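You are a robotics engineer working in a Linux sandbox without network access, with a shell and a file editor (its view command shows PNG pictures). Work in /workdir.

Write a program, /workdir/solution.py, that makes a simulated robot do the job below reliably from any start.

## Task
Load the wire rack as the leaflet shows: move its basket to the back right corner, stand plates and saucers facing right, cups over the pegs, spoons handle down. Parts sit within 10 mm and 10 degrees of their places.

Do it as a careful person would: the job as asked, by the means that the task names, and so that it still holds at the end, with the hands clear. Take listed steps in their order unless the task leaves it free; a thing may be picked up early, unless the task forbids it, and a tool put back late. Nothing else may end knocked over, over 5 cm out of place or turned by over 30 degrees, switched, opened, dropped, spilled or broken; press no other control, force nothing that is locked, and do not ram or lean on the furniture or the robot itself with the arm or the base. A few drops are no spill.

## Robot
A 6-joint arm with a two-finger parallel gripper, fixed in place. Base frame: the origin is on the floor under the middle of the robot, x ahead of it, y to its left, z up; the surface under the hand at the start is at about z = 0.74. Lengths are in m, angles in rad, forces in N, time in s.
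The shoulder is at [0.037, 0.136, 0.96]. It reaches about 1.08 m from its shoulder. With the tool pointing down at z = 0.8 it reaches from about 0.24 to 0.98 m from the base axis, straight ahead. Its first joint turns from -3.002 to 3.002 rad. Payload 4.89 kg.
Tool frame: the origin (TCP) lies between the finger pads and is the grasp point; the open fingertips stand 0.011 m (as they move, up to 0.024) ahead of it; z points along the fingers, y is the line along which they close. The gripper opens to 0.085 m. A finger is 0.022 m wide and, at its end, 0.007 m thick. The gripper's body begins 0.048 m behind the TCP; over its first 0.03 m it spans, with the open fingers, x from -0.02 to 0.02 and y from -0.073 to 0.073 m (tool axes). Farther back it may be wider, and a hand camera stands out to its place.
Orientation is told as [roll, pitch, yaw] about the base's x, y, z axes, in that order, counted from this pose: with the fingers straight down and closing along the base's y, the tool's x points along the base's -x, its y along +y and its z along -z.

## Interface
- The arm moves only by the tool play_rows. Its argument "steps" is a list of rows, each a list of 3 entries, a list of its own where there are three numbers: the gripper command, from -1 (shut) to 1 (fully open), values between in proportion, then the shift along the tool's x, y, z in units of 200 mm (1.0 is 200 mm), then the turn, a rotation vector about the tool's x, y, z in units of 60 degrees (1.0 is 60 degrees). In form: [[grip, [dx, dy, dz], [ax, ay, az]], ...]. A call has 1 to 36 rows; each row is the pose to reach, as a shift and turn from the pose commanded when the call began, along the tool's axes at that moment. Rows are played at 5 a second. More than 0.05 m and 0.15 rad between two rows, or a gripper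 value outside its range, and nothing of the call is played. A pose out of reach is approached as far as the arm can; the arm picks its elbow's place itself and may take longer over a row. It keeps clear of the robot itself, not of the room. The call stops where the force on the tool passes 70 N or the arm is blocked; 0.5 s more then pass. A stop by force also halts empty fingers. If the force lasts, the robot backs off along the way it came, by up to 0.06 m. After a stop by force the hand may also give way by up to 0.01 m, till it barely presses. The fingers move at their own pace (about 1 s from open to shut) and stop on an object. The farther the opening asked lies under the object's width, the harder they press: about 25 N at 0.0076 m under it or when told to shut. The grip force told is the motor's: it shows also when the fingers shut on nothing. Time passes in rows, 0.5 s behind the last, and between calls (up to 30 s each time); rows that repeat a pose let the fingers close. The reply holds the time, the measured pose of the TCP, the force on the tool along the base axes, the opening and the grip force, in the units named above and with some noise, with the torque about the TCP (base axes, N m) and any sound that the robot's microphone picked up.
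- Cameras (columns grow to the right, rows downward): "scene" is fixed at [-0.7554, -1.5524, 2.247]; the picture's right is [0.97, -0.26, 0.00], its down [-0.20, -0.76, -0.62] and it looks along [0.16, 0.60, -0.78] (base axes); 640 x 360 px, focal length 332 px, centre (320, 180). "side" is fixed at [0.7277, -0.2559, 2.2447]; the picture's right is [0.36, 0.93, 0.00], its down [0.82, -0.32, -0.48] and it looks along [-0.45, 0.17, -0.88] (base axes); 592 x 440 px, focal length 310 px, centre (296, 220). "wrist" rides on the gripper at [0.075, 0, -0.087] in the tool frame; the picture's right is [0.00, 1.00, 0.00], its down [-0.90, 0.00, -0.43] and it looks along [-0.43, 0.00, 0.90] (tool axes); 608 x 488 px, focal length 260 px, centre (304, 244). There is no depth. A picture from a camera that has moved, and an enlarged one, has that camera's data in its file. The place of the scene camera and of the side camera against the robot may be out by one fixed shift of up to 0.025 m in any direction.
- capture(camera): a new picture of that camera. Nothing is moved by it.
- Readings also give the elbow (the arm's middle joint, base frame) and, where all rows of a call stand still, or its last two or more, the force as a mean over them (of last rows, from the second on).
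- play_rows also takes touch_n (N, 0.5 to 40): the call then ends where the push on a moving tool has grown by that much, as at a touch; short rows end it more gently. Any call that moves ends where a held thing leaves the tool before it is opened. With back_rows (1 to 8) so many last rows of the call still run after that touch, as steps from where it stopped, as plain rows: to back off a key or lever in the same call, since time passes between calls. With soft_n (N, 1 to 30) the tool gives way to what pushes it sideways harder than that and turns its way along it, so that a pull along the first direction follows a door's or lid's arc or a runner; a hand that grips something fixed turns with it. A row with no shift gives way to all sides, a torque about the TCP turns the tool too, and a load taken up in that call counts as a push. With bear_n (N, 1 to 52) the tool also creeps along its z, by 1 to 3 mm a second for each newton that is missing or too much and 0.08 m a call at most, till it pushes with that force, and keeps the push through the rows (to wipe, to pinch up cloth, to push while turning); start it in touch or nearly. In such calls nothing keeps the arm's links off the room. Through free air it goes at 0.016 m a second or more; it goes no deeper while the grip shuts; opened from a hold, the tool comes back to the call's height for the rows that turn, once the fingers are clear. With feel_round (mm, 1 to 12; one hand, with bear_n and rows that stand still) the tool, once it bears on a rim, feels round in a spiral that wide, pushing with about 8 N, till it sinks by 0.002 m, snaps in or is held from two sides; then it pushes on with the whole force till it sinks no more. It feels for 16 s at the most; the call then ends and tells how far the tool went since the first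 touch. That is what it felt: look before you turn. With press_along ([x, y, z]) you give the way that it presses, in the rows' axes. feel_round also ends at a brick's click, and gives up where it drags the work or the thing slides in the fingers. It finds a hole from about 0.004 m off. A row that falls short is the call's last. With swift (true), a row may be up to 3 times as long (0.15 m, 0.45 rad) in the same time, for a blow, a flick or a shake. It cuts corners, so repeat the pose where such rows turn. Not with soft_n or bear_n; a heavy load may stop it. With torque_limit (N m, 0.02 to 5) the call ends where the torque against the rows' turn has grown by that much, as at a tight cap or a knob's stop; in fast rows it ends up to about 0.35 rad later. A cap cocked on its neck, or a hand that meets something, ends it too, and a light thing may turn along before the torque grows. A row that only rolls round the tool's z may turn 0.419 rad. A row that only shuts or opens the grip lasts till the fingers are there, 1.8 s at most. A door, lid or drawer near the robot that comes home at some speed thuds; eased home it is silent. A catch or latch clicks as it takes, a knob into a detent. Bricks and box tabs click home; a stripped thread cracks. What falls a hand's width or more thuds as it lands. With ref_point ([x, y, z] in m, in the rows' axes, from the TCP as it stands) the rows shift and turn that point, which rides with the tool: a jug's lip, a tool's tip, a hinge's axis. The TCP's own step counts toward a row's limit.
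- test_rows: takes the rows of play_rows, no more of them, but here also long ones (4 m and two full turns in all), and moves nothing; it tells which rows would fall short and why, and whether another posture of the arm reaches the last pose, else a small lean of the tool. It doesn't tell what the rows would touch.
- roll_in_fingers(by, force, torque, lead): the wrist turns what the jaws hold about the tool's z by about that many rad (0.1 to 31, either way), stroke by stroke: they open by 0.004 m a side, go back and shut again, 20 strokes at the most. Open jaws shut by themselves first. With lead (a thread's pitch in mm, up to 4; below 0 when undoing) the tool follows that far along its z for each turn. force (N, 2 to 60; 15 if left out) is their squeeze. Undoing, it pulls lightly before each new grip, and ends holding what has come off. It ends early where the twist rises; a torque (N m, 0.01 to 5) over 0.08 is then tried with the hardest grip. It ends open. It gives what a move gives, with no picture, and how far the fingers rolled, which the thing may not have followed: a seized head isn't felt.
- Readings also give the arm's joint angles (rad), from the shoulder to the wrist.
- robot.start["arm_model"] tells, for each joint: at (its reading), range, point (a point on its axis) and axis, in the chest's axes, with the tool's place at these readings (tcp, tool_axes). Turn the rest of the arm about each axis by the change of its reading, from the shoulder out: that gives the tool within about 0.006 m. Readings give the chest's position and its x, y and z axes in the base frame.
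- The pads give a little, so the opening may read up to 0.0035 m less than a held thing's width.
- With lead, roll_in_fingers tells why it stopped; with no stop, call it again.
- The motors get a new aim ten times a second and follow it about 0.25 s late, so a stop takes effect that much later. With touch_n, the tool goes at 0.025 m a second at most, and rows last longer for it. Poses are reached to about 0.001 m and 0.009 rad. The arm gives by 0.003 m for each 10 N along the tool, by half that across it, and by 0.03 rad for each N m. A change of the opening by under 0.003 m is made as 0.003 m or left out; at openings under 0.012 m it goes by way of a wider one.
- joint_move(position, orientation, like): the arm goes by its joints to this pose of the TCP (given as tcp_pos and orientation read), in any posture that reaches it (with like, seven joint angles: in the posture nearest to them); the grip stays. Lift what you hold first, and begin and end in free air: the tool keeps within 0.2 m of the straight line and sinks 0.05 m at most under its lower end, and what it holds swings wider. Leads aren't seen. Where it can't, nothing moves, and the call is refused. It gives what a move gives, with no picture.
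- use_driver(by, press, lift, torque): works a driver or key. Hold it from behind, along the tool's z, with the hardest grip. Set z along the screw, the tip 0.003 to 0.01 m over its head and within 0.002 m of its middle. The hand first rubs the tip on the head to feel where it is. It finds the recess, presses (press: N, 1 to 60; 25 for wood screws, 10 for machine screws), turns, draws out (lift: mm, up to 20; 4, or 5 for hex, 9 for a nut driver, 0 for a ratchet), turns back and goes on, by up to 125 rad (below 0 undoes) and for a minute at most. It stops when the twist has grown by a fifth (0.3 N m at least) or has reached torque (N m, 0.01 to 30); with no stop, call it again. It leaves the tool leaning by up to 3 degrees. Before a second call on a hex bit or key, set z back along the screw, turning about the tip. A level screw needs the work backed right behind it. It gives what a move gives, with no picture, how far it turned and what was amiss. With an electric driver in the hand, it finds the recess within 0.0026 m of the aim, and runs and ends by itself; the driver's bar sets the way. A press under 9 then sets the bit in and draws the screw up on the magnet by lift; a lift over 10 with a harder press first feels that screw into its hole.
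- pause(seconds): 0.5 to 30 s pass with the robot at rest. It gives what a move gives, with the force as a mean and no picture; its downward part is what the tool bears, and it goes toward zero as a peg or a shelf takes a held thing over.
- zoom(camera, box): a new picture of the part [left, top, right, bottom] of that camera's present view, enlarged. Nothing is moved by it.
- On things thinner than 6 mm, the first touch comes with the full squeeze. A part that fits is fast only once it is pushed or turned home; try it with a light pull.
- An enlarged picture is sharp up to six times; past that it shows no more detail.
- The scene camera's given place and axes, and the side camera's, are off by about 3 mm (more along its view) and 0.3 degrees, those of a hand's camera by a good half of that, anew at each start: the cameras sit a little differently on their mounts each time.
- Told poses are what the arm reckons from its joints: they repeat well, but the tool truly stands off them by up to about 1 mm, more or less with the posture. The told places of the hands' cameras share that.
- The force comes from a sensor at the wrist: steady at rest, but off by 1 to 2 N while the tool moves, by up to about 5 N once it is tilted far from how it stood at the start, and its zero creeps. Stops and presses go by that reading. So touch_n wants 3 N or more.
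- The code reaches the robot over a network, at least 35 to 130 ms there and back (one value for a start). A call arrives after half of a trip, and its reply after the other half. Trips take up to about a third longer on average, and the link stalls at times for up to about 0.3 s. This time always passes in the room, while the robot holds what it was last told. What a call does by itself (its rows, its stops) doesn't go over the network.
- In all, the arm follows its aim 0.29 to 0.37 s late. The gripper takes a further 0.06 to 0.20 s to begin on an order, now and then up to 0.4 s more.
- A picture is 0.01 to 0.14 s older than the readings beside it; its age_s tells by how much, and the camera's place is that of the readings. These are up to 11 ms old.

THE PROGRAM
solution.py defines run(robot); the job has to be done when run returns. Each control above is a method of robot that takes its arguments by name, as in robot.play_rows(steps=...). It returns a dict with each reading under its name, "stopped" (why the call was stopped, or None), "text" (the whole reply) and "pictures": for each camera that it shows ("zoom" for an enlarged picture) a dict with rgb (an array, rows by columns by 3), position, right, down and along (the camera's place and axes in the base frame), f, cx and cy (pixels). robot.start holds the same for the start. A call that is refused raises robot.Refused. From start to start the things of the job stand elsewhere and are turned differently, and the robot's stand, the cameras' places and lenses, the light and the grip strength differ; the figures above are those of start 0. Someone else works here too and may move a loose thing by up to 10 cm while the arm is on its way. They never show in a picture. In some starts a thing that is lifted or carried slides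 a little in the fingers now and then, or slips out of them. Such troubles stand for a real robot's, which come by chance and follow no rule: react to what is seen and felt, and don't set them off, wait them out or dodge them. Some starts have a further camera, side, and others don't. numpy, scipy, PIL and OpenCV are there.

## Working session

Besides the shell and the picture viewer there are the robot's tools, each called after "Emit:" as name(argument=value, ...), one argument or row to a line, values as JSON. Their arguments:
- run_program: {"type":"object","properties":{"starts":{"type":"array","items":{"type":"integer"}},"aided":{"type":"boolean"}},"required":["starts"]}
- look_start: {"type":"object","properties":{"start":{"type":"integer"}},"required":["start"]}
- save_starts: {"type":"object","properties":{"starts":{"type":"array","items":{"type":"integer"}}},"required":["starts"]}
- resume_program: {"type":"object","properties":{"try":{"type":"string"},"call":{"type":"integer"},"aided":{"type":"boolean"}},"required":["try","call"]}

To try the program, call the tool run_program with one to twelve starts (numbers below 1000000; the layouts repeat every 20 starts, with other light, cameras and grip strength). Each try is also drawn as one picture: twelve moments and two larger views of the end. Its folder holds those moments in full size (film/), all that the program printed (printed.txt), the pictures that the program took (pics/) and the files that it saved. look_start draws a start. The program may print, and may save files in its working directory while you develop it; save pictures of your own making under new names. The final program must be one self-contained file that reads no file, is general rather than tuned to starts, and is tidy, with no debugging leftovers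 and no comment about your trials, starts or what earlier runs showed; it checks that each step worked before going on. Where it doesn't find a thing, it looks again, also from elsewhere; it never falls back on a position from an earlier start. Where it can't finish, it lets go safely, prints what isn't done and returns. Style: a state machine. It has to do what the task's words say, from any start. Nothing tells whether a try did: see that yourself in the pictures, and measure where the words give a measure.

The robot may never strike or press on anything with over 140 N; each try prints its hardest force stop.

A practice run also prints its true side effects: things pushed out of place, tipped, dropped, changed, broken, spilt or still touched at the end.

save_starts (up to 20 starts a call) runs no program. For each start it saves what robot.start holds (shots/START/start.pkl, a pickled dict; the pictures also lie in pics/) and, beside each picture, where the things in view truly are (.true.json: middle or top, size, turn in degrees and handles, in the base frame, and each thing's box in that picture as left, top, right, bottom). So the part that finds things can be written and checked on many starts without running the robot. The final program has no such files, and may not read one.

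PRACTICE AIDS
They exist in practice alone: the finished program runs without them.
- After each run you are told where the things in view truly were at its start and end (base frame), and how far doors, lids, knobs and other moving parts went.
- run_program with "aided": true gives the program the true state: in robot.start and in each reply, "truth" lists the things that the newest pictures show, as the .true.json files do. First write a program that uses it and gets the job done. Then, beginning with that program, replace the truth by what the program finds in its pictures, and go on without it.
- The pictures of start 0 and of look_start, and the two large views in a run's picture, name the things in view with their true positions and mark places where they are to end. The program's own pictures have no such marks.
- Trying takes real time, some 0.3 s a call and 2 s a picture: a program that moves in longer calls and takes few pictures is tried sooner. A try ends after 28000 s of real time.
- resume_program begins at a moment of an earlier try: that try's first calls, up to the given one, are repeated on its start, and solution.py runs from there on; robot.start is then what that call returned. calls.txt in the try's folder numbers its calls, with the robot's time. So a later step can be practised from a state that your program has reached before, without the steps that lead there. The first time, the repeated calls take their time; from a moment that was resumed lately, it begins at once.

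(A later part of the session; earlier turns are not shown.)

```bash
cd /workdir && cat dev/parts/40_parts.py dev/parts/50_arm.py dev/parts/55_bench.py
```

```text
# ---------------------------------------------------------------- the parts

def toward(eye):
    """Rotation about z that points the x axis at the eye."""
    return turn(EZ * heading(eye))


def circle_marks(channel, points, side=1, **kind):
    """Marks on a circle round the z axis, with the channel high outside (side 1) or inside (-1)."""
    return Marks(channel, points, np.cross(EZ, points), side * points * [1, 1, 0], **kind)


class Basket:
    """The origin is in the middle of the lid, y runs along the row of holes."""
    name, width, sure = 'basket', (9, 15), 0.45
    height, holes = 81.0, (66.0, 28.0, -28.0, -66.0)
    grasp = Pose((0, 0, 33), DOWN)
    standing, held = (8, 8, 1, 0, 0, 6), (4, 2, 8, 2, 8, 3)

    def __init__(self):
        def sides(x, y, inset):
            corners = [(-x, -y), (-x, y), (x, y), (x, -y), (-x, -y)]
            return [np.array([(*a, 0), (*b, 0)]) + np.outer([1, -1], unit(np.append(np.subtract(b, a), 0))) * inset
                    for a, b in zip(corners, corners[1:])]

        self.marks = [
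            Marks.straight('light', [side + EY * y for y in self.holes for side in sides(HOLE, HOLE, 2)], 3.4),
            Marks.straight('light', sides(26.2, 85, 3), 12, signed=False)]
        self.patches = [Patch('white', grid([-18, 18], [-75, -47, -20, 20, 47, 75], [0])),
                        Patch('white', grid([-3, 3], self.holes, [0]), -1),
                        Patch('teal', grid(span(18, 9), [0], [41]))]
        self.hull = np.concatenate([grid(span(26, 4), span(85, 5), [0]),
                                    grid([-26, 26], span(85, 5), range(-80, 0, 8)),
                                    grid(span(26, 4), [-85, 85], range(-80, 0, 8)),
                                    grid(span(26, 4), [-6, 6], [33, 43]),
                                    grid([-26, -17, 17, 26], [-6, 6], range(3, 33, 5))])

    def outline(self, eye):
        return self.marks

    def looks(self, eye):
        return self.patches

    def error(self, pose, goal):
        return (np.linalg.norm(pose.p - goal.p),
                max(abs(wrap(heading((goal.inv @ pose).x), 180)), angle_between(pose.z, goal.z)))


class Dish:
    """The origin is in the middle, z points out of the face and y is up when it stands."""
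    width, sure = (2.5, 6.5), 0.3
    standing, held = (5, 5, 5, 8, 5, 0), (5, 8, 2, 5, 3, 0)

    def __init__(self, name, radius, wall, ring, ring_channel, rim_channel, slot_offset):
        self.name, self.radius, self.wall, self.slot_offset = name, radius, np.radians(wall), slot_offset
        self.ring_channel, self.rim_channel = ring_channel, rim_channel
        self.ring, self.rim = arc(ring, 5.6, count=60), arc(radius - 1.3, 5.8, count=60)
        self.grasp = Pose((0, radius, 6.5), turn(EX * (wall - 90)) @ DOWN) @ Pose((0, 0, -1))
        self.hull = np.concatenate([arc(radius * share, z, count=100)
                                    for share, z in ((1, 7), (1, 4), (0.88, 1), (0.76, -3), (0.64, -7.5))])

    def ring_marks(self, eye, ring):
        face = EZ * np.cos(self.wall) - unit(ring * [1, 1, 0]) * np.sin(self.wall)
        return circle_marks(self.ring_channel, ring[(unit(eye - ring) * face).sum(1) > 0.2], width=1.8)

    def outline(self, eye):
        along = np.cross(EZ, self.rim)
        out = unit(np.cross(along, eye - self.rim))
        out *= np.sign((out * self.rim * [1, 1, 0]).sum(1))[:, None]
        return [self.ring_marks(eye, self.ring),
                Marks(self.rim_channel, self.rim + 1.7 * out, along, signed=False, least=0.1)]

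    def looks(self, eye):
        return [circle_marks(self.ring_channel, self.ring[1:30:2], width=1.8)]

    def error(self, pose, goal):
        return np.linalg.norm(pose.p - goal.p), angle_between(pose.z, goal.z)


def on_edge(p, lean):
    """A dish that faces along -y, its top leaning toward +y."""
    return Pose(p, turn(EX * (90 - lean)))


def top_up(pose):
    """The same dish with its y axis pointing as far up as it can."""
    across = unit(np.cross(EZ, pose.z))
    return Pose(pose.p, np.column_stack([across, np.cross(pose.z, across), pose.z]))


class Cup:
    """The origin is in the middle of the mouth, z points to the base."""
    name, width, sure = 'cup', (44, 57), 0.45
    height, grasp = 60.0, Pose((0, 0, 44), DOWN)
    standing, seated, held = (8, 8, 2, 0, 0, 0), (8, 8, 5, 8, 8, 0), (4, 1.5, 8, 0.7, 5, 0)
    hull = np.concatenate([arc(r, z) for r, z in ((28, 0), (27.5, 15), (26.5, 30), (25, 42), (23.5, 52),
                                                  (20, 60), (13, 60), (6, 60))])

    def outline(self, eye):
        R = toward(eye)
        return [circle_marks('plain', arc(19.0, 60, -110, 110, 28) @ R.T, side=-1, least=0.1),
                circle_marks('plain', arc(19.0, 60, 110, 250, 12) @ R.T, signed=False, least=0.08),
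                circle_marks('red', arc(28.2, 1, -70, 70, 12) @ R.T, side=-1, least=0.2)]

    def looks(self, eye):
        base = arc(14, 60, count=8)
        return [Patch('red', arc(25, 15, count=12)), Patch('white', base, 0.7), Patch('red', base, -0.7)]

    def error(self, pose, goal):
        return np.linalg.norm(pose @ (0, 0, 30) - goal @ (0, 0, 30)), angle_between(pose.z, goal.z)


class Spoon:
    """The origin is halfway along the spoon, x points to the bowl and z out of its hollow."""
    name, width, sure, sure_upright = 'spoon', (4.5, 9.5), 0.55, 0.62
    tip, bowl = np.array([-66.5, 0, 0]), np.array([46.0, 0, 0.8])
    bowl_grasp = Pose((62.5, 0, -2.4), np.column_stack([EY, -EZ, -EX]))
    standing, upright = (6, 6, 0, 0, 0, 5), (2, 6, 6, 25, 8, 8)

    def __init__(self):
        def sides(along):
            half = np.interp(along, [-62, -44, -28, -12, 0, 14, 24], [5.2, 4.9, 4.3, 3.4, 2.9, 2.6, 3.1])
            return np.concatenate([np.column_stack([along, side * half, 0 * along]) for side in (1, -1)])

        self.stem = sides(np.array([-62, -54, -46, -38, -30, -22, -14, -6, 2, 8, 12, 16, 20, 23.0]))
        neck = sides(np.arange(-14, 24, 2.0))
        self.neck = [Marks('light', neck, np.tile(EX, (len(neck), 1)), signed=False, least=0.15),
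                     Patch('busy', np.concatenate([neck * [1, 0.5, 1], neck[::2] * EX]), -1)]
        circle = arc(1, 0, -160, 160, 36)
        self.edge, self.edge_along = self.bowl + circle * [20.5, 13.5, 0], np.cross(EZ, circle) * [20.5, 13.5, 0]
        self.inside = Patch('busy', np.concatenate([self.bowl + circle * [18.5, 11.5, 0],
                                                    self.bowl + circle[::2] * [15, 8, 0]]), -1.5)
        self.end = arc(5, 0, 120, 240, 5) - EX * 61.5
        self.hull = np.concatenate([self.stem, self.edge, self.end, self.bowl + circle * [12, 8, 0] - EZ * 6])
        self.bowl_patches = [Patch('plain', arc(7, count=6)), Patch('plain', arc(25, count=12), -1.2)]
        self.patches = [Marks.straight('light', [[(-64, 0, 0), (20, 0, 0)]], 8, width=8, least=0.3),
                        Patch('white', grid([32, 46, 60], [0], [0]), 0.5)]

    def edges(self, stem, **kind):
        return [Marks('light', self.edge, self.edge_along, self.bowl - self.edge, **kind),
                Marks('light', stem, np.tile(EX, (len(stem), 1)), -stem * EY, **kind)]

    def outline(self, eye):
        return self.edges(self.stem, signed=False, least=0.15) + [
            Marks('light', self.end, np.cross(EZ, self.end + EX * 61.5), signed=False)]

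    def top_outline(self, eye):
        """What shows above the basket's lid."""
        return self.edges(self.stem[self.stem[:, 0] > 10], signed=False, least=0.04)

    def top_looks(self, eye):
        return self.top_outline(eye) + [self.inside]

    def looks(self, eye):
        return self.patches

    def error(self, pose, goal):
        return np.linalg.norm(pose @ (0, 0, -1.2) - goal.p), np.linalg.norm(turn_of(goal.R.T @ pose.R))


BASKET, CUP, SPOON = Basket(), Cup(), Spoon()
PLATE, SAUCER = Dish('plate', 75, 21, 69.5, 'blue', 'light', -5.5), Dish('saucer', 65, 25, 59.3, 'pale', 'yellow', -4.0)
SEAT = 20.0  # height at which things stand on the rack's floor
BASKET_FLOOR = 77.0  # below the lid
AT_LID = SPOON.tip + EX * BASKET_FLOOR  # the point of a standing spoon that is level with the lid
IN_HOLE = Pose(R=np.column_stack([EZ, -EY, EX])) @ Pose(-AT_LID)  # bowl up, hollow to the back
# ---------------------------------------------------------------- the arm

SHOULDER = np.array([60.0, 0.0, 960.0])  # on the first joint's axis
SIDE_OFFSET, WRIST_LINK, HAND_LENGTH = 134.0, 100.0, 242.0
MOST_STRETCH = 800.0
WRIST_RANGE = 168.0
TOUCH = 3.5  # N


class Trouble(Exception):
    """A step did not go as planned."""


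def arm_heading(p):
    """The first joint's angle with the hand over this point."""
    p = p - SHOULDER
    return heading(p) - np.degrees(np.arcsin(min(SIDE_OFFSET / np.hypot(p[0], p[1]), 1)))


def within_reach(tool):
    """The pose, drawn toward the base if the arm would have to stretch too far for it."""
    wrist = tool.p - tool.z * HAND_LENGTH
    plane = turn(EZ * arm_heading(wrist))
    link = unit(np.cross(tool.z, plane[:, 1]))
    out, _, up = (wrist - link * np.sign(link @ plane[:, 0]) * WRIST_LINK - SHOULDER) @ plane
    return tool - plane[:, 0] * max(out - np.sqrt(max(MOST_STRETCH ** 2 - up ** 2, 0)), 0)


def lean_and_yaw(tool):
    """Split a tool pose into a lean and a yaw, the yaw counted within the wrist's range."""
    lean = swing(-EZ, tool.z)
    middle = arm_heading(tool.p)
    return turn_of(lean), middle + wrap(heading(-(lean.T @ tool.x)) - middle)


def wrist_allows(tool):
    return abs(lean_and_yaw(tool)[1] - arm_heading(tool.p)) < WRIST_RANGE


class Arm:
    """Moves the tool through poses and takes pictures with the hand's camera."""

    def __init__(self, robot):
        self.robot, self.opening, self.mount = robot, 85.0, np.zeros(6)
        self.read(robot.start)
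        self.whole = self.view_of(robot.start['pictures']['wrist'])
        self.seat = self.tool.inv @ self.whole.told

    def read(self, reply):
        self.tool = Pose(np.array(reply['tcp_pos']) * 1000,
                         Rotation.from_euler('xyz', reply['orientation']).as_matrix() @ DOWN)
        self.gap = reply['finger_gap'] * 1000
        self.force = np.array(reply.get('mean force', reply['ft_force']))

    def path(self, waypoints, step, turn_step):
        poses, start = [], self.tool
        for end in waypoints:
            (lean0, yaw0), (lean1, yaw1) = lean_and_yaw(start), lean_and_yaw(end)
            turning = np.linalg.norm(lean1 - lean0) + abs(yaw1 - yaw0)
            count = max(1, int(np.ceil(max(np.linalg.norm(end.p - start.p) / step, turning / turn_step))))
            for t in np.arange(1, count + 1) / count:
                poses.append(Pose(start.p + t * (end.p - start.p), turn(lean0 + t * (lean1 - lean0))
                                  @ turn(EZ * (yaw0 + t * (yaw1 - yaw0))) @ DOWN))
            start = end
        return poses or [start]

    def rows(self, poses, origin):
        grip = float(np.clip(self.opening / 85 * 2 - 1, -1, 1))
        steps = [origin.inv @ pose for pose in poses]
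        return [[grip, list(step.p / 200), list(turn_of(step.R) / 60)] for step in steps]

    def move(self, *waypoints, gap=None, step=40, turn_step=7.5, rest=1, touch=None):
        """Go through the waypoints; with `touch` (N), stop at a touch and return True then."""
        self.opening = self.opening if gap is None else gap
        poses, origin = self.path(waypoints, step, turn_step), self.tool
        poses += poses[-1:] * rest
        guard = {'touch_n': touch} if touch else {}
        for first in range(0, len(poses), 36):
            part = poses[first:first + 36]
            reply = self.robot.play_rows(steps=self.rows(part, origin), **guard)
            self.read(reply)
            origin, why = part[-1], reply['stopped']
            if why and 'left the tool' in why:
                self.move(rest=3)
                raise Trouble('it slipped out of the fingers')
            if why and touch and 'force' in why:
                return True
            if why or np.linalg.norm(self.tool.p - origin.p) > 12:
                raise Trouble(why or 'a pose is out of reach')
        return False

    def weigh(self):
        """The force on the tool at rest."""
        self.read(self.robot.pause(seconds=0.5))
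        return self.force

    def feel(self, goal, step, free):
        """Go toward the goal till something holds the tool back; return whether something did.

        `free` is the force on the tool in free air. A touch counts if its push lasts at rest, or
        if it comes again at the same spot.
        """
        last = None
        for _ in range(10):
            if not self.move(goal, step=step, touch=TOUCH):
                return False
            again = last is not None and np.linalg.norm(self.tool.p - last) < 1
            if np.linalg.norm(self.weigh() - free) > 2 or again:
                return True
            last = self.tool.p
        raise Trouble('the hand keeps brushing something')

    def view_of(self, picture):
        return View(picture, self.tool, self.gap, self.mount)

    def picture(self, target=None, width=None):
        """A picture from here: whole, or enlarged to show `width` mm round the target."""
        if width is None:
            return self.view_of(self.robot.capture(camera='wrist')['pictures']['wrist'])
        local = (self.tool @ self.seat).inv @ target
        scale, size = self.whole.f / max(local[2], 30), self.whole.size
        half = size / 2 * np.clip(width * scale / size[1], 1 / 6, 0.9)
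        middle = np.clip(self.whole.centre + local[:2] * scale, half, size - half)
        box = [int(value) for value in (*(middle - half), *(middle + half))]
        return self.view_of(self.robot.zoom(camera='wrist', box=box)['pictures']['zoom'])

    def aimed(self, eye, target, yaw):
        """The tool's pose with the camera at `eye`, leaning just enough to see the target."""
        upright = turn(EZ * yaw) @ DOWN
        sight = unit(target - eye)
        local = sight @ upright
        wanted = np.array([np.clip(local[0] / local[2], -0.25, 0.05), np.clip(local[1] / local[2], -0.45, 0.45), 1])
        R = swing(upright @ wanted, sight) @ upright
        return Pose(eye - R @ self.seat.p, R)
# ---------------------------------------------------------------- what is known of the bench

TABLE_Z = 740.0
BOARD = 22.0  # thickness of the board under the rack
SAFE = 188.0  # height that clears all that stands in or beside the rack


class Place:
    """Where the leaflet wants one part, in the rack's frame, and what is known to be there."""

    def __init__(self, label, skill, where, holder=None):
        self.label, self.skill, self.where = label, skill, where
        self.holder = holder  # the place of the part that this one stands in
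        self.left = None  # the pose in which a part was let go here
        self.thing = None  # the pose in which it was last seen here
        self.good, self.checked, self.tries = False, False, 0


class Load:
    """The part in the hand: its pose in the tool's frame, where the tool took it, and the way out."""

    def __init__(self, part, pose, source, way):
        self.part, self.pose, self.source, self.way = part, pose, source, way
        self.as_gripped, self.troubles = pose, 0


class Bench:
    """The arm, the rack and the things round it."""

    def __init__(self, robot):
        self.arm = Arm(robot)
        self.rack, self.places, self.loose, self.load = None, [], {}, None

    @property
    def yaw(self):
        return heading(self.rack.x)

    def obstacles(self, but=None):
        """Points on all that is known to stand about, except the thing at the pose `but`."""
        things = [(place.skill.part, place.thing) for place in self.places if place.thing]
        things += [(part, pose) for part, poses in self.loose.items() for pose in poses]
        return np.concatenate([self.rack @ RACK_HULL] + [
            pose @ part.hull for part, pose in things if but is None or distance(pose, but) > 15])

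    def roomiest(self, tools, gap, but=None, enough=8):
        """The first of the tool poses with enough room round the hand, else the one with the most."""
        points, best, most = self.obstacles(but), None, 0.5
        for tool in filter(wrist_allows, tools):
            room = min(clearance(tool + EZ * lift, gap, points) for lift in (0, 20))
            if room >= enough:
                return tool
            if room > most:
                best, most = tool, room
        if best is None:
            raise Trouble('there is no room for the hand')
        return best

    def raised(self, tool):
        """The pose lifted till the hand and its load are over everything."""
        points = hand_corners(self.arm.gap)
        if self.load:
            points = np.concatenate([points, self.load.pose @ self.load.part.hull])
        return within_reach(tool + EZ * max(self.rack.p[2] + SAFE - (tool @ points)[:, 2].min(), 0))

    def travel(self, tool, gap=None):
        """Go up, over and down to a pose."""
        start, end = self.raised(self.arm.tool), self.raised(tool)
        if angle_between(start.z, end.z) > 30:
            start, end = start + EZ * 20, end + EZ * 20
        if self.load:
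            self.arm.move(start, end, tool, step=25, turn_step=6)
            return
        if distance(start, self.arm.tool) > 1:
            self.arm.move(start, rest=0)
        self.arm.move(end, tool, gap=gap)

    def look(self, eye, target, width=None, yaw=0):
        """A picture from `eye` of `target`, both in the rack's frame."""
        eye, target = self.rack @ eye, self.rack @ target
        self.travel(within_reach(self.arm.aimed(eye, target, self.yaw + yaw)))
        return self.arm.picture(target, width)

    def survey(self):
        """Find the rack, and learn from it how the camera sits on the hand."""
        arm, bearing = self.arm, heading(self.arm.tool.p)
        arm.move(arm.tool + EZ * max(TABLE_Z + 400 - arm.tool.p[2], 0), rest=0)
        for angle, reach in ((bearing / 2, 430), (bearing, 480), (0, 520), (-30, 430), (35, 400)):
            way = level((0, 0, TABLE_Z), angle)
            arm.move(arm.aimed(way @ (reach, 0, 590), way @ (reach + 250, 0, 0), angle), gap=85)
            self.rack, agreement = search_rack(arm.picture(), TABLE_Z + BOARD)
            if agreement < 0.28 or not 400 < np.hypot(*self.rack.p[:2]) < 900:
                continue
            views = [self.look(eye, (0, eye[1] * -0.2, 20), yaw=yaw) for eye, yaw in (
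                ((0, 70, 330), -90), ((-50, 230, 340), 0), ((-60, 0, 350), 0),
                ((-50, -230, 330), 0), ((0, -70, 330), 90))]
            self.rack, arm.mount = calibrate(views, self.rack)
            if fit(views, lambda eye: [FRAME_MARKS], self.rack, (1, 1, 0, 0, 0, 1))[1] > 0.2:
                return
        self.rack = None
        raise Trouble('it is not to be seen')

    def follow_rack(self):
        """Take up a small shift of the rack."""
        pose, agreement = fit([self.arm.picture()], rack_outline, self.rack, (2, 2, 0, 0, 0, 0.5), (5, 3, 2, 1.5))
        if agreement > 0.15:
            self.rack = pose
```

```bash
cd /workdir && cat dev/parts/60_skills.py
```

```text
# ---------------------------------------------------------------- finding and handling the parts

LIMIT = (8.0, 8.0)  # shift and turn that still leave a margin to what the task allows


class Skill:
    """How one kind of part is found, picked, put in its place and checked there."""
    gap = 0.0  # opening of the fingers round the part
    hover = 40.0  # distance from the grasp at the last look
    tolerance = (5.0, 6.0)  # shift and turn beyond which a part just placed is set again
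    slides = grid(span(6, 1.5), span(1.5, 1.5), np.arange(-3, 20, 1.5))  # looked for in the hand

    def __init__(self, bench, part):
        self.bench, self.arm, self.part = bench, bench.arm, part

    def goal(self, place):
        return self.bench.rack @ place.where

    def sits_well(self, pose, place, strict):
        return np.all(np.less(self.part.error(pose, self.goal(place)), self.tolerance if strict else LIMIT))

    def scan(self, views, poses, reach, step, count, apart):
        """Search round poses that are given in the rack's frame."""
        rack = self.bench.rack
        shifts = grid(span(reach[0], step), span(reach[1], step), [0]) @ rack.R.T
        return search(views, self.part.looks, [rack @ pose for pose in poses], shifts, step, count, apart)

    def confirmed(self, views, found, least, slack=None):
        """Those of the found poses that score well and whose outline fits, made exact, best first."""
        fits = [fit(views, self.part.outline, pose, slack or self.part.standing, (6, 4, 2.5, 1.5))
                for score, pose in found if score > least]
        poses = []
        for pose, agreement in sorted(fits, key=lambda item: -item[1]):
            if agreement > self.part.sure and all(distance(pose, other) > 18 for other in poses):
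                poses.append(pose)
        return poses

    def sight(self, pose):
        """A close picture of the thing."""
        return self.arm.picture(pose @ self.part.hull.mean(0), np.ptp(self.part.hull, axis=0).max() + 30)

    def seen(self, pose):
        """The thing's pose in a new picture from here."""
        pose, agreement = fit([self.sight(pose)], self.part.outline, pose, self.part.standing, (6, 4, 2.5, 1.5))
        if agreement < self.part.sure:
            raise Trouble('it is no longer where it was seen')
        return pose

    def pick(self, pose):
        """Hover over the thing till it is seen where it is expected, then grip it."""
        arm = self.arm
        for look in range(4):
            tool = self.grasp(pose)
            over = tool - tool.z * self.hover
            if not look or angle_between(tool.x, arm.tool.x) > 20:
                self.bench.travel(over - tool.z * 30, self.gap)
            arm.move(over, step=15, rest=3)
            before, pose = pose, self.seen(pose)
            if distance(pose, before) < 3:
                self.reach(pose @ before.inv @ tool)
                return self.close(pose, self.way_out(pose))
        raise Trouble('it does not keep still')

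    def reach(self, tool):
        """Put the open fingers round the thing."""
        arm = self.arm
        arm.move(tool - tool.z * self.hover, step=10)
        if arm.feel(tool, 5, arm.weigh()) and distance(arm.tool, tool) > 3:
            raise Trouble('the fingers met something on their way down')

    def close(self, pose, way):
        self.arm.move(gap=0, rest=2)
        self.bench.load = Load(self.part, self.arm.tool.inv @ pose, self.arm.tool, way)
        self.check_grip()

    def check_grip(self):
        if not self.part.width[0] < self.arm.gap < self.part.width[1]:
            raise Trouble('the fingers do not hold it as they should')

    def lift(self):
        self.arm.move(self.arm.tool + self.bench.load.way, step=12, rest=0)
        self.check_grip()

    def in_hand(self):
        """Look how the thing sits in the fingers, and where the rack is; return the thing's pose."""
        self.check_grip()
        tool, load = self.arm.tool, self.bench.load
        views = [self.sight(tool @ load.pose)]
        found = search(views, self.part.outline, [tool @ load.as_gripped], self.slides @ tool.R.T, 1.5, 3, 4)
        pose, agreement = best_fit(views, self.part.outline, found, self.part.held, (4, 3, 2, 1.5))
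        if agreement > self.part.sure:
            load.pose = tool.inv @ pose
        self.bench.follow_rack()
        return tool @ load.pose

    def seat(self, tool, up, doubt=7):
        """Lower the held thing along a line till it rests, within `doubt` of this pose of the tool."""
        arm = self.arm
        free = arm.weigh()
        if not (arm.feel(tool + up * doubt, 5, free) or arm.feel(tool - up * (doubt + 2), 1.5, free)):
            raise Trouble('nothing took the thing up where it should rest')
        if (arm.tool.p - tool.p) @ up > doubt + 7:
            raise Trouble('the thing met something on its way down')
        arm.move(arm.tool + up * 0.25 * max((arm.force - free) @ up - 1, 0))

    def put_back(self):
        """Lower the held thing where it was taken."""
        arm, load = self.arm, self.bench.load
        if distance(arm.tool, load.source) > np.linalg.norm(load.way) + 20:
            self.bench.travel(load.source + load.way)
        arm.feel(load.source, 3, arm.weigh())

    def release(self, place, gap):
        """Open the fingers, and note the thing if it is left at its place."""
        pose, self.bench.load = self.arm.tool @ self.bench.load.pose, None
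        if np.hypot(*(pose.p - self.goal(place).p)[:2]) < 50:
            place.left = pose
        self.arm.move(gap=gap, rest=2)


class BasketSkill(Skill):
    gap, tolerance = 35.0, (2.0, 1.5)

    def find(self, attempt):
        eye = [(-60, 0, 380), (-60, 150, 420), (-60, -200, 420)][attempt]
        views, found = [self.bench.look(eye, (0, eye[1], 0))], []
        for foot in (SEAT, 0)[:attempt + 1]:
            poses = [level((0, eye[1], foot + BASKET.height), yaw) for yaw in range(-90, 90, 6)]
            found += self.scan(views, poses, (160, 220), 4, 4, 6)
        return self.confirmed(views, found, 1.5)[:1]

    def grasp(self, pose):
        tools = [pose @ level((0, 0, 0), yaw) @ BASKET.grasp for yaw in (0, 180)]
        return self.bench.roomiest(sorted(tools, key=lambda tool: tool.x @ self.bench.rack.x), self.gap, but=pose)

    def way_out(self, pose):
        return EZ * 90

    def put(self, place):
        arm, bench = self.arm, self.bench
        bench.travel(bench.raised(self.goal(place) @ BASKET.grasp))
        self.in_hand()
        tools = [self.goal(place) @ level((0, 0, 0), yaw) @ bench.load.pose.inv for yaw in (0, 180)]
        tool = max(tools, key=lambda tool: tool.x @ arm.tool.x)
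        arm.move(tool + EZ * 160, tool + EZ * 90, step=20)
        self.seat(tool, EZ)
        self.release(place, self.gap)

    def examine(self, place, attempt):
        target = place.where.p
        views = [self.bench.look(target + [(-40, 0, 200), (-90, -30, 200)][attempt], target, 190)]
        self.bench.follow_rack()
        poses = [place.where @ level((0, 0, 0), yaw) for yaw in span(16, 4)]
        return self.confirmed(views, self.scan(views, poses, (30, 40), 2, 2, 4), 1.3)


class DishSkill(Skill):
    gap, hover, tolerance = 24.0, 45.0, (6.0, 6.5)
    slides = np.array([(0, 0, 7.0)])  # how far a dish slid along the fingers hardly shows, but is felt

    def find(self, attempt):
        y, middle = [(170, 320), (230, 320), (-90, 50)][attempt]
        views = [self.bench.look((x, y, 300), (-30, middle - 10, 110), 250) for x in (-130, 0)]
        foot = 7.5 if middle > 180 else 23
        poses = [on_edge((-30, middle, self.part.radius + foot), lean) for lean in range(-12 if attempt else 9, 24, 7)]
        found = self.confirmed(views, self.scan(views, poses, (100, 130), 2.5, 3, 20), 0.55)
        return sorted(found, key=lambda pose: pose.p @ self.bench.rack.y)

    def grasp(self, pose):
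        return top_up(pose) @ self.part.grasp

    def way_out(self, pose):
        return unit(top_up(pose).y + 0.6 * EZ) * 100

    def put(self, place):
        """Slide the dish down between two pairs of tines, then lean it on the pair behind it."""
        arm, bench = self.arm, self.bench
        entry = on_edge(place.where.p + (0, self.part.slot_offset, 1), 7)
        up = bench.rack.R @ unit(EZ + EY * TINE_LEAN)
        bench.travel(self.grasp(bench.rack @ entry) + up * 175)
        now = top_up(self.in_hand())
        entry = bench.rack @ entry
        tool = entry @ now.inv @ arm.tool
        arm.move(tool + up * 175)
        self.seat(tool, up, doubt=14)
        foot = entry @ (0, 10 - self.part.radius, 0)
        arm.move(arm.tool.turned_about(foot, turn(bench.rack.x * -4.5)) + EZ, turn_step=1.5)
        self.release(place, 22)
        arm.move(arm.tool - arm.tool.z * 45, step=15, rest=0)

    def examine(self, place, attempt):
        target = place.where.p + EZ * 25
        views = [self.bench.look(target + (x, [-120, -70][attempt], 185), target, 170) for x in (-70, 50)]
        poses = [on_edge(place.where.p + EY * (lean - 13) * 0.6, lean) for lean in range(-17, 20, 5)]
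        found = self.confirmed(views, self.scan(views, poses, (10, 10), 2, 3, 5), 0.5)
        return [pose for pose in found if abs((self.goal(place).inv @ pose.p)[2] - 4) < 18]


class CupSkill(Skill):
    gap, hover = 70.0, 48.0

    def find(self, attempt):
        y, height, feet = [(-310, 350, [0]), (-360, 440, [0, -BOARD]), (-40, 440, [SEAT, 0])][attempt]
        views, found = [self.bench.look((x, y + aside, height), (50, y, 0)) for x, aside in ((20, 40), (-30, -40))], []
        for foot in feet:
            found += self.scan(views, [Pose((20, y - 30, foot))], (240, 200), 3, 6, 45)
        return sorted(self.confirmed(views, found, 1.1),
                      key=lambda pose: pose.p @ (self.bench.rack.x - 2 * self.bench.rack.y))

    def tools(self, pose):
        cup = Pose(pose.p, swing(EZ, pose.z))
        return [cup @ level((0, 0, 0), self.bench.yaw + yaw) @ CUP.grasp for yaw in sorted(range(-180, 180, 15), key=abs)]

    def grasp(self, pose):
        return self.bench.roomiest(self.tools(pose), 63, but=pose, enough=12)

    def reach(self, tool):
        room = clearance(tool, 63, self.bench.obstacles(but=tool @ CUP.grasp.inv))
        self.arm.opening = min(self.gap, 63 + room)
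        super().reach(tool)

    def close(self, pose, way):
        now, tool = self.seen(pose), self.arm.tool
        if distance(now, pose) > 5:
            raise Trouble('it has moved between the fingers')
        super().close(Pose(now.p - tool.y * ((now.p - tool.p) @ tool.y), tool.R @ DOWN), way)

    def way_out(self, pose):
        return EZ * 60

    def put(self, place):
        arm, bench = self.arm, self.bench
        bench.travel(bench.roomiest(self.tools(self.goal(place)), 62, enough=15) + EZ * 120)
        now = self.in_hand()
        tool = arm.tool.turned_about(now.p, swing(now.z, EZ)) + (self.goal(place).p - now.p)
        arm.move(tool + EZ * 85, step=12)
        self.seat(tool, EZ)
        self.release(place, 62)
        arm.move(arm.tool + EZ * 50, step=15, rest=0)

    def examine(self, place, attempt):
        target = place.where @ (0, 0, 45)
        views = [self.bench.look(target + (x, y, 240), target, 110) for x, y in
                 [((0, -60), (-50, 10)), ((20, 40), (-60, -60))][attempt]]
        return self.confirmed(views, self.scan(views, [place.where], (35, 35), 2, 1, 45), 0.95, CUP.seated)


class SpoonSkill(Skill):
    """A lying spoon is taken by its neck and let into its hole from the front, where it comes to
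    face the front. It is then taken by its bowl, turned round and set on its handle."""
    gap, hover, tolerance = 18.0, 35.0, (7.8, 7.2)

    def sits_well(self, pose, place, strict):
        """One that does not lean on the back of its hole may yet fall forward."""
        return super().sits_well(pose, place, strict) and (not strict or pose.x @ self.bench.rack.x > 0.035)

    def find(self, attempt):
        rack = self.bench.rack
        eye, width = [((-120, -315, 290), 240), ((-40, -315, 340), None), ((-140, -250, 340), None)][attempt]
        views = [self.bench.look(eye, (eye[0] + 35, eye[1], 0), width)]
        shifts = grid(span(220, 4), span(150, 4), [0]) @ rack.R.T
        bowls = search(views, lambda eye: SPOON.bowl_patches, [rack @ Pose((0, -345, 14))], shifts, 4, 160, 3)
        poses = [level((0, 0, 0), yaw) @ Pose(-SPOON.bowl) for yaw in range(0, 360, 3)]
        found = search(views, SPOON.looks, poses, np.array([pose.p for _, pose in bowls]), 3, 6, 25)
        return sorted(self.confirmed(views, found, 0.8), key=lambda pose: -pose.p @ rack.y)

    def grasp(self, pose):
        neck = pose @ Pose((8, 0, 0))
        tools = [neck @ Pose(R=turn(EX * roll) @ turn(EY * 35) @ DOWN) @ Pose((0, 0, -20))
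                 for roll in (0, 6, -6, 12, -12, 18, -18)]
        return self.bench.roomiest(tools, self.gap, but=pose, enough=5)

    def way_out(self, pose):
        return EZ * 40

    def in_hole(self, place):
        """The spoon's pose when it stands upright in the middle of the hole, as the basket is now."""
        basket = place.holder.thing
        basket = level(basket.p, self.bench.yaw + wrap(heading(basket.x) - self.bench.yaw, 180))
        return basket @ place.holder.where.inv @ place.where

    def pick(self, pose):
        """A standing spoon is gripped so that the closing fingers bring it to the middle of its hole."""
        if pose.x[2] < 0.7:
            return super().pick(pose)
        bench, bowl = self.bench, pose @ SPOON.bowl
        hole = self.in_hole(next(place for place in bench.places if place.thing is pose)).p

        def straightened(face):
            up = unit(pose.x - face * (pose.x @ face))
            return Pose(bowl + face * ((hole - bowl) @ face) - up * SPOON.bowl[0],
                        np.column_stack([up, np.cross(face, up), face]))

        faces = [turn(EZ * yaw) @ bench.rack.x for yaw in sorted(range(0, 360, 10), key=lambda yaw: abs(wrap(yaw, 180)))]
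        tool = bench.roomiest([straightened(face) @ SPOON.bowl_grasp @ level((aside, 0, 0), flip)
                               for face in faces if angle_between(face, pose.z) < 35
                               for flip in (0, 180) for aside in (0, 2.5, -2.5, 5, -5)], 48, enough=3)
        bench.travel(tool - tool.z * self.hover, 48)
        self.reach(tool)
        pose = straightened(tool.y * np.sign(tool.y @ pose.z))
        self.close(pose, (hole - pose @ (-20, 0, 0)) * [1, 1, 0] + EZ * 30)

    def put(self, place):
        if self.bench.load.pose.x[2] < -0.9:
            self.stand(place)
        else:
            self.insert(place)

    def insert(self, place):
        """Let the spoon down along itself, turned and tilted so that the hand clears what stands about."""
        arm, bench, held = self.arm, self.bench, self.bench.load.pose
        hole = self.in_hole(place) @ Pose(AT_LID)
        outward = np.sign((hole.p - place.holder.thing.p) @ hole.y)
        tools = []
        for lift, tilt, yaw in grid([4, 8], [0, 8], [0, 8, -8, 16, 24]):
            spoon = hole @ level((0, 0, 0), tilt * outward) @ Pose(R=turn(EX * (180 + yaw)))
            lowest = (spoon @ held.inv @ hand_corners(12.5)[:8])[:, 2].min()
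            tools.append(spoon @ held.inv + spoon.x * (hole.p[2] + lift - lowest))
        tool = bench.roomiest(tools, 12.5, enough=3.5)
        up = (tool @ held).x
        bench.travel(tool + up * 85)
        self.check_grip()
        free = arm.weigh()
        for offset in np.array([(0, 0, 0), (0, 0, 6), (0, 0, -6), (0, 4, 0), (0, -4, 0)]) @ hole.R.T:
            arm.move(tool + offset + up * 72, step=10)
            if not arm.feel(tool + offset + up * 42, 2.5, free):
                break
            arm.move(arm.tool + up * 12, step=10)
        else:
            raise Trouble('the spoon does not find its hole')
        if arm.feel(tool + offset, 5, free) and arm.tool.p[2] > tool.p[2] + 15:
            raise Trouble('the spoon does not go down into its hole')
        self.release(place, 12.5)
        arm.move(arm.tool + unit(-tool.z * [1, 1, 0]) * 14, step=5, rest=0)

    def stand(self, place):
        """Turn the lifted spoon in its hole and set it down, leaning a little toward the back."""
        arm, held, goal = self.arm, self.bench.load.pose, self.in_hole(place)
        now = arm.tool @ held
        upright = arm.tool.turned_about(now.p, swing(now.x, EZ)) + (goal.p + EZ * 30 - now.p)
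        twist = lean_and_yaw(goal @ held.inv)[1] - lean_and_yaw(upright)[1]
        arm.move(upright, step=8, turn_step=3)
        arm.move(*(upright.turned_about(goal.p, turn(EZ * twist * share)) for share in (0.25, 0.5, 0.75, 1)))
        self.check_grip()
        leaning = goal.turned_about(goal @ SPOON.tip, turn(np.cross(EZ, goal.z) * 3.3)) + goal.z * 1.5
        self.seat(leaning @ held.inv, EZ)
        self.release(place, 32)
        arm.move(arm.tool + EZ * 35, step=10, rest=0)

    def examine(self, place, attempt):
        """Both faces have the same outline, so the search keeps near the turn in which it was let go."""
        bench, goal = self.bench, self.in_hole(place)
        target = bench.rack.inv @ (goal @ (40, 0, 0))
        views = [bench.look(target + offset, target, 85) for offset in
                 [((-150, -90, 160), (-170, 0, 165), (-130, 80, 175)),
                  ((-190, -50, 160), (-110, -110, 170), (-110, 20, 180))][attempt]]
        facing, poses = heading((place.thing or place.left).z) - heading(goal.z), []
        for back, aside, twist in grid(span(12, 4), span(12, 4), span(60, 30)):
            R = turn((0, -back, aside)) @ turn(EX * (facing + twist))
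            foot = SPOON.tip - R[:, 0] * BASKET_FLOOR * [0, 1, 1]
            poses.append(goal @ Pose(foot, R) @ Pose(-SPOON.tip))
        shifts = grid([0], span(7.5, 1.5), span(7.5, 1.5)) @ goal.R.T
        found = search(views, SPOON.top_looks, poses, shifts, 1.5, 3, 3)
        pose, agreement = best_fit(views, SPOON.top_outline, found, SPOON.upright, (2.5, 2, 1.5))
        return self.by_neck(views, pose, place) if agreement > SPOON.sure_upright else []

    def by_neck(self, views, pose, place):
        """The bowl shows where the spoon is; its lean shows better in the neck, down into the hole."""
        place.holder.thing = fit(views, BASKET.outline, place.holder.thing, (3, 3, 0.5, 0, 0, 1), (4, 3, 2, 1.5))[0]
        hole = self.in_hole(place) @ IN_HOLE.inv
        for view in views:
            view.window = hole
        poses = [pose @ Pose(SPOON.bowl, turn(angles)) @ Pose(-SPOON.bowl)
                 for angles in grid([0], span(4, 0.5), span(7, 0.5))]
        poses = [pose for pose in poses if np.all(abs(hole.inv @ (pose @ AT_LID))[:2] < (HOLE - 1, HOLE - 2))]
        return poses and [search(views, lambda eye: SPOON.neck, poses, np.zeros((1, 3)), 0)[0][1]]
```

```bash
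cd /workdir && cat dev/parts/70_machine.py dev/build.py dev/logger.py dev/trace.py dev/resume.py dev/r.py dev/ed.py dev/dv.py
```

```text
# ---------------------------------------------------------------- the state machine

MOST_TRIES = 8  # for one place
EMPTY = 1.5  # opening of fingers that hold nothing


def leaflet(bench):
    """The places in the leaflet's order; the outer spoons go first, which leaves room for the hand."""
    plate, saucer = DishSkill(bench, PLATE), DishSkill(bench, SAUCER)
    cup, spoon = CupSkill(bench, CUP), SpoonSkill(bench, SPOON)
    basket = Place('basket', BasketSkill(bench, BASKET), Pose((103, -85, SEAT + BASKET.height)))
    return (
        [basket]
        + [Place(f'plate {k + 1}', plate, on_edge((-58, TINES[k] - 3.5, 98), 13)) for k in range(3)]
        + [Place(f'saucer {k + 1}', saucer, on_edge((-58, TINES[k + 3] - 6, 87), 13)) for k in range(3)]
        + [Place(f'cup {k + 1}', cup, Pose((x, y, SEAT)))
           for k, (x, y) in enumerate([(85, 126), (85, 36), (5, -126), (-85, -126)])]
        + [Place(f'spoon {k + 1}', spoon, basket.where @ Pose(EY * BASKET.holes[k]) @ IN_HOLE, basket)
           for k in (0, 3, 1, 2)])


class Loader:
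    """Each state is a method that does its step and returns the next state, or None at the end."""

    def __init__(self, robot):
        self.bench = Bench(robot)
        self.arm, self.refused = self.bench.arm, robot.Refused
        self.places = self.bench.places = leaflet(self.bench)
        self.place = self.target = None

    def run(self):
        after_trouble = {self.survey: self.report, self.let_go: self.choose,
                         self.check: self.choose, self.finish: self.report}
        state = self.survey
        while state:
            try:
                state = state()
            except (Trouble, self.refused) as trouble:
                print(f'{self.place.label if self.place else "rack"}: {trouble}')
                state = after_trouble.get(state, self.recover)

    def survey(self):
        self.bench.survey()
        return self.choose

    def choose(self):
        """Take the first place that is not in order; when there is none, look them all over."""
        for self.place in self.places:
            if not self.place.good and self.place.tries < MOST_TRIES:
                self.place.tries += 1
                return self.check_holder if self.place.holder else self.find
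        for self.place in self.places:
            if self.place.thing and not self.place.checked:
                return self.check
        return self.finish

    def check_holder(self):
        holder = self.place.holder
        self.examine(holder)
        if not holder.thing:
            self.place.tries += 2
            raise Trouble(f'the {holder.label} is not there to take it')
        return self.find if holder.good or holder.tries >= MOST_TRIES else self.choose

    def find(self):
        """The thing to pick: the one that sits badly in the place, or else a loose one."""
        skill, self.target = self.place.skill, self.place.thing
        if self.target:
            return self.pick
        placed = [place.thing for place in self.places if place.thing]
        for attempt in range(3):
            found = [pose for pose in skill.find(attempt) if all(distance(pose, other) > 15 for other in placed)]
            self.bench.loose[skill.part] = found
            if found:
                self.target = found.pop(0)
                return self.pick
        self.place.tries += 3
        raise Trouble('none is to be seen')

    def pick(self):
        for place in self.places:
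            place.checked = False
        self.place.skill.pick(self.target)
        self.place.thing = self.place.left = None
        return self.lift

    def lift(self):
        self.place.skill.lift()
        return self.put

    def put(self):
        self.place.skill.put(self.place)
        return self.check

    def check(self):
        self.place.checked = True
        if self.place.left:
            self.examine(self.place)
        return self.choose

    def examine(self, place):
        """Measure the thing in the place; look from elsewhere before it counts as missing or as moved."""
        skill, settled = place.skill, place.good
        strict = not settled and place.tries <= MOST_TRIES / 2
        found, good = [], False
        for attempt in range(2):
            found = skill.examine(place, attempt) or found
            good = bool(found) and skill.sits_well(found[0], place, strict)
            if good or found and not settled:
                break
        place.thing, place.good = found[0] if found else None, good

    def recover(self):
        """What is still held gets one more try, and is then put back."""
        load = self.bench.load
        if load and self.arm.gap > EMPTY:
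            load.troubles += 1
            if load.troubles == 1 and distance(self.arm.tool, load.source) > 20:
                return self.put
            if load.troubles <= 2:
                return self.put_back
        return self.let_go

    def put_back(self):
        self.place.skill.put_back()
        return self.let_go

    def let_go(self):
        if self.bench.load:
            self.place.skill.release(self.place, max(self.place.skill.gap, min(self.arm.gap + 12, 85)))
        self.arm.move(self.bench.raised(self.arm.tool), step=15)
        return self.check

    def finish(self):
        self.arm.move(self.bench.raised(self.arm.tool + EZ * 80))
        return self.report

    def report(self):
        undone = [place.label for place in self.places if not place.good]
        print('Not done: ' + ', '.join(undone) if undone else 'The rack is loaded.')


def run(robot):
    Loader(robot).run()
"""python3 dev/build.py [extra.py ...]: dev/sol.py = parts; solution.py = parts + extras"""
import glob, sys
src = '\n\n'.join(open(f).read().strip('\n') + '\n' for f in sorted(glob.glob('/workdir/dev/parts/*.py')))
open('/workdir/dev/sol.py', 'w').write(src)
if len(sys.argv) > 1:
    open('/workdir/solution.py', 'w').write('\n\n'.join([src] + [open('/workdir/dev/' + f).read() for f in sys.argv[1:] if f != 'final']))
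import pickle as _pickle, sys as _sys, traceback as _tb
LOG = []
class _Spy:
    def __init__(s, robot): s._r = robot; s.start = robot.start; s.Refused = robot.Refused; s.truth = robot.start.get('truth'); s.t = 0; s.n = 0
    def __getattr__(s, name):
        f = getattr(s._r, name)
        def call(**kw):
            r = f(**kw); s.truth = r.get('truth', s.truth); s.t = r.get('t', s.t); s.n += 1; return r
        return call
_view_of = Arm.view_of
def _logged(self, picture):
    import inspect
    tag = getattr(self, 'tag', None) or '/'.join(f.function for f in inspect.stack()[1:6] if f.function not in ('picture', 'run', '<listcomp>', 'look'))
    LOG.append(dict(tag=tag, picture=dict(picture, rgb=cv2.imencode('.png', picture['rgb'])[1]), tool=(self.tool.p, self.tool.R), gap=self.gap, mount=self.mount,
                    truth=getattr(self.robot, 'truth', None), n=getattr(self.robot, 'n', 0)))
    return _view_of(self, picture)
Arm.view_of = _logged
def save_log(): _pickle.dump(LOG, open('log.pkl', 'wb'))
np.set_printoptions(precision=1, suppress=True, linewidth=160)
OUT = open('log.txt', 'w')
def note(*a): OUT.write(' '.join(str(x) for x in a) + '\n'); OUT.flush()
def _truth(B, name, p):
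    c = [t for t in (B.arm.robot.truth or []) if name in t['name'] and 'cutlery' not in t['name']]
    if not c: return '-'
    t = min(c, key=lambda t: np.linalg.norm(np.array(t['centre']) * 1000 - p))
    return f"T{(B.rack.inv @ (np.array(t['centre']) * 1000)).round().astype(int)} y{t['yaw'] - round(B.yaw):.0f} t{t['tilt']}"
def _centre(part, pose): return pose @ {'basket': (0, 0, -19), 'cup': (0, 0, 30), 'spoon': (0, 0, -2.4)}.get(part.name, (0, 0, 0))
def _desc(B, part, pose):
    l = B.rack.inv @ pose; c = _centre(part, pose)
    ang = {'basket': f'y{heading(l.x):.1f} t{angle_between(l.z, EZ):.1f}', 'cup': f't{angle_between(l.z, EZ):.1f}',
           'spoon': f'lean{np.degrees(l.x[:2]).round()} f{heading(l.z):.0f}' if l.x[2] > .5 else f'y{heading(l.x):.0f}'}.get(part.name, f'l{np.degrees(np.arcsin(np.clip(l.z[2], -1, 1))):.1f} y{heading(l.z):.0f}')
    return f'{(B.rack.inv @ c).round(1)} {ang} | {_truth(B, part.name, c)}'
_fit = fit; AGREE = []
def fit(*a, **k):
    r = _fit(*a, **k); AGREE.append(round(float(r[1]), 2)); return r
def _wrap(cls, name, after):
    f = getattr(cls, name)
    def g(self, *a, **k):
        r = f(self, *a, **k); after(self, r, *a); return r
    setattr(cls, name, g)
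def _agree():
    s = str(AGREE[-6:]); AGREE.clear(); return s
_wrap(Loader, 'survey', lambda s, r: note('survey', s.bench.rack.p, round(s.bench.yaw, 2), s.arm.mount, _agree()))
_wrap(Loader, 'find', lambda s, r: s.target is not s.place.thing and note(f'[{s.arm.robot.n}] {s.place.label} find', 1 + len(s.bench.loose[s.place.skill.part]), _desc(s.bench, s.place.skill.part, s.target), _agree()))
_wrap(Skill, 'close', lambda s, r, pose, way: note(f'  [{s.arm.robot.n}] took', round(s.arm.gap, 1), f'yaw{lean_and_yaw(s.arm.tool)[1] - s.bench.yaw:.0f}', _desc(s.bench, s.part, pose), _agree()))
_wrap(Skill, 'in_hand', lambda s, r: note('  hand', _desc(s.bench, s.part, r), _agree()))
_wrap(Bench, 'follow_rack', lambda s, r: note('  rack', s.rack.p, round(s.yaw, 2), AGREE[-1:]))
_wrap(Loader, 'examine', lambda s, r, p: note(f'[{s.arm.robot.n}] {p.label} exam', 'GOOD' if p.good else 'bad', _desc(s.bench, p.skill.part, p.thing or p.skill.goal(p)) if p.thing else 'NONE ' + _truth(s.bench, p.skill.part.name, p.skill.goal(p).p), _agree()))
_print = print
def print(*a):
    _print(*a); B = BENCH
    note(f'[{B.arm.robot.n}] TROUBLE' if ':' in a[0] else '', *a, B.rack and (B.rack.inv @ B.arm.tool.p), round(B.arm.gap, 1), _agree())
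_move = Arm.move
def _mv(self, *a, **k):
    B = BENCH
    if B.rack: WAY.extend((LOADER.place and LOADER.place.label, (B.rack.inv @ w).p, (B.rack.inv @ w).R) for w in a)
    r = _move(self, *a, **k)
    if VERBOSE and LOADER.place and 'spoon' in LOADER.place.label and (B.rack.inv @ self.tool.p)[2] < 215 and (B.rack.inv @ self.tool.p)[0] > 50:
        import inspect
        note(f'      [{self.robot.n}]', inspect.stack()[1].function, (B.rack.inv @ self.tool.p), round(self.gap, 1), self.force, 'B', _truth(B, 'basket', self.tool.p), 'S', _truth(B, 'spoon', self.tool.p))
    if r: note('    touch', (a[-1].p - self.tool.p).round(1), self.force)
    return r
Arm.move = _mv
_feel = Arm.feel
def _fl(self, goal, step, free):
    r = _feel(self, goal, step, free)
    if r: note('    felt', self.force - free)
    return r
Arm.feel = _fl
_vo = Arm.view_of
def _vo2(self, picture):
    v = _vo(self, picture); B = globals().get('BENCH')
    if B and B.rack: LOG[-1]['rack'] = (B.rack.p, B.rack.R); LOG[-1]['place'] = LOADER.place and LOADER.place.label
    return v
Arm.view_of = _vo2
WAY = []; VERBOSE = True
def run(robot):
    global BENCH, LOADER
    L = LOADER = Loader(_Spy(robot)); BENCH = L.bench
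    try: L.run()
    finally: save_log(); _pickle.dump(WAY, open('way.pkl', 'wb'))
# resume helper: RESUME = dict(rack=(p, yaw), mount=[...], done=[labels], standing={label: facing})
def run(robot):
    global BENCH, LOADER, VERBOSE
    VERBOSE = RESUME.get('verbose', True)
    spy = _Spy(robot); spy.start = dict(spy.pause(seconds=0.5), pictures=spy.capture(camera='wrist')['pictures'])
    L = LOADER = Loader(spy); B = BENCH = L.bench
    B.rack = level(*RESUME['rack']); L.arm.mount = np.array(RESUME['mount']); L.arm.opening = L.arm.gap
    for p in L.places:
        if any(p.label.startswith(d) for d in RESUME['done']):
            p.thing = p.left = B.rack @ p.where; p.good = True
    if RESUME.get('quick', True):
        _ex = Loader.examine
        Loader.examine = lambda s, p: None if p.good and p.label[:2] in ('pl', 'sa', 'cu') else _ex(s, p)
    L.survey = lambda: L.choose
    try: L.run()
    finally: save_log(); _pickle.dump(WAY, open('way.pkl', 'wb'))
RESUME = dict(rack=((637.6, 236.4, 763.2), 0.13), mount=[0.7, 0.1, 3.4, 0.1, 0, 0], done=['basket', 'plate', 'saucer', 'cup 1', 'cup 2', 'cup 3'])
def sub(f, a, b):
    import glob
    f=glob.glob('/workdir/dev/parts/'+f+'*')[0]
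    s=open(f).read(); assert s.count(a)==1, (f,a,s.count(a)); open(f,'w').write(s.replace(a,b))
import sys, os, pickle, glob, time, json
sys.path.insert(0,'/workdir/dev')
os.system('python3 /workdir/dev/build.py')
from sol import *
from mont import mont, pic
np.set_printoptions(precision=1, suppress=True, linewidth=160)
def view_of(r, mount=np.zeros(6)):
    tool = Pose(np.array(r['tcp_pos'])*1000, Rotation.from_euler('xyz', r['orientation']).as_matrix() @ DOWN)
    v = View(pic(r), tool, r['finger_gap']*1000, mount); v.truth = r.get('truth'); return v
def draw(v, items, colours=((255,0,0),(0,255,0),(0,128,255),(255,0,255))):
    im = v.rgb.clip(0,255).astype(np.uint8).copy()
    for k, X in enumerate(items):
        for (u, w), s in zip(v.project(X)[0], v.sees(X)):
            if s: im[int(w):int(w)+1, max(int(u)-1,0):int(u)+2] = colours[k%4]; im[max(int(w)-1,0):int(w)+2, int(u)] = colours[k%4]
    return im
def true(truth, name): return [dict(t, c=np.array(t['centre'])*1000) for t in truth if name in t['name']]
def load(run, start=None):
    d = glob.glob(f'/workdir/runs/{run:03d}_start{"*" if start is None else start}')[0]
    L = pickle.load(open(d + '/log.pkl', 'rb'))
    return L
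def V(e, mount=None):
    p = dict(e['picture']); p['rgb'] = cv2.imdecode(p['rgb'], 1)
    v = View(p, Pose(*e['tool']), e['gap'], e['mount'] if mount is None else mount); v.truth = e['truth']; v.tag = e['tag']; v.raw = p['rgb']; return v
def views(L, tag): return [V(e) for e in L if e['tag'] == tag]
from scipy.optimize import least_squares
def tpose(e, name, near):
    c = true(e['truth'], name); return min(c, key=lambda t: np.linalg.norm(t['c'] - near)) if c else None
def overlay(v, outline, pose): return draw(v, [pose @ m.points for m in outline(pose.inv @ v.camera.p)])
```

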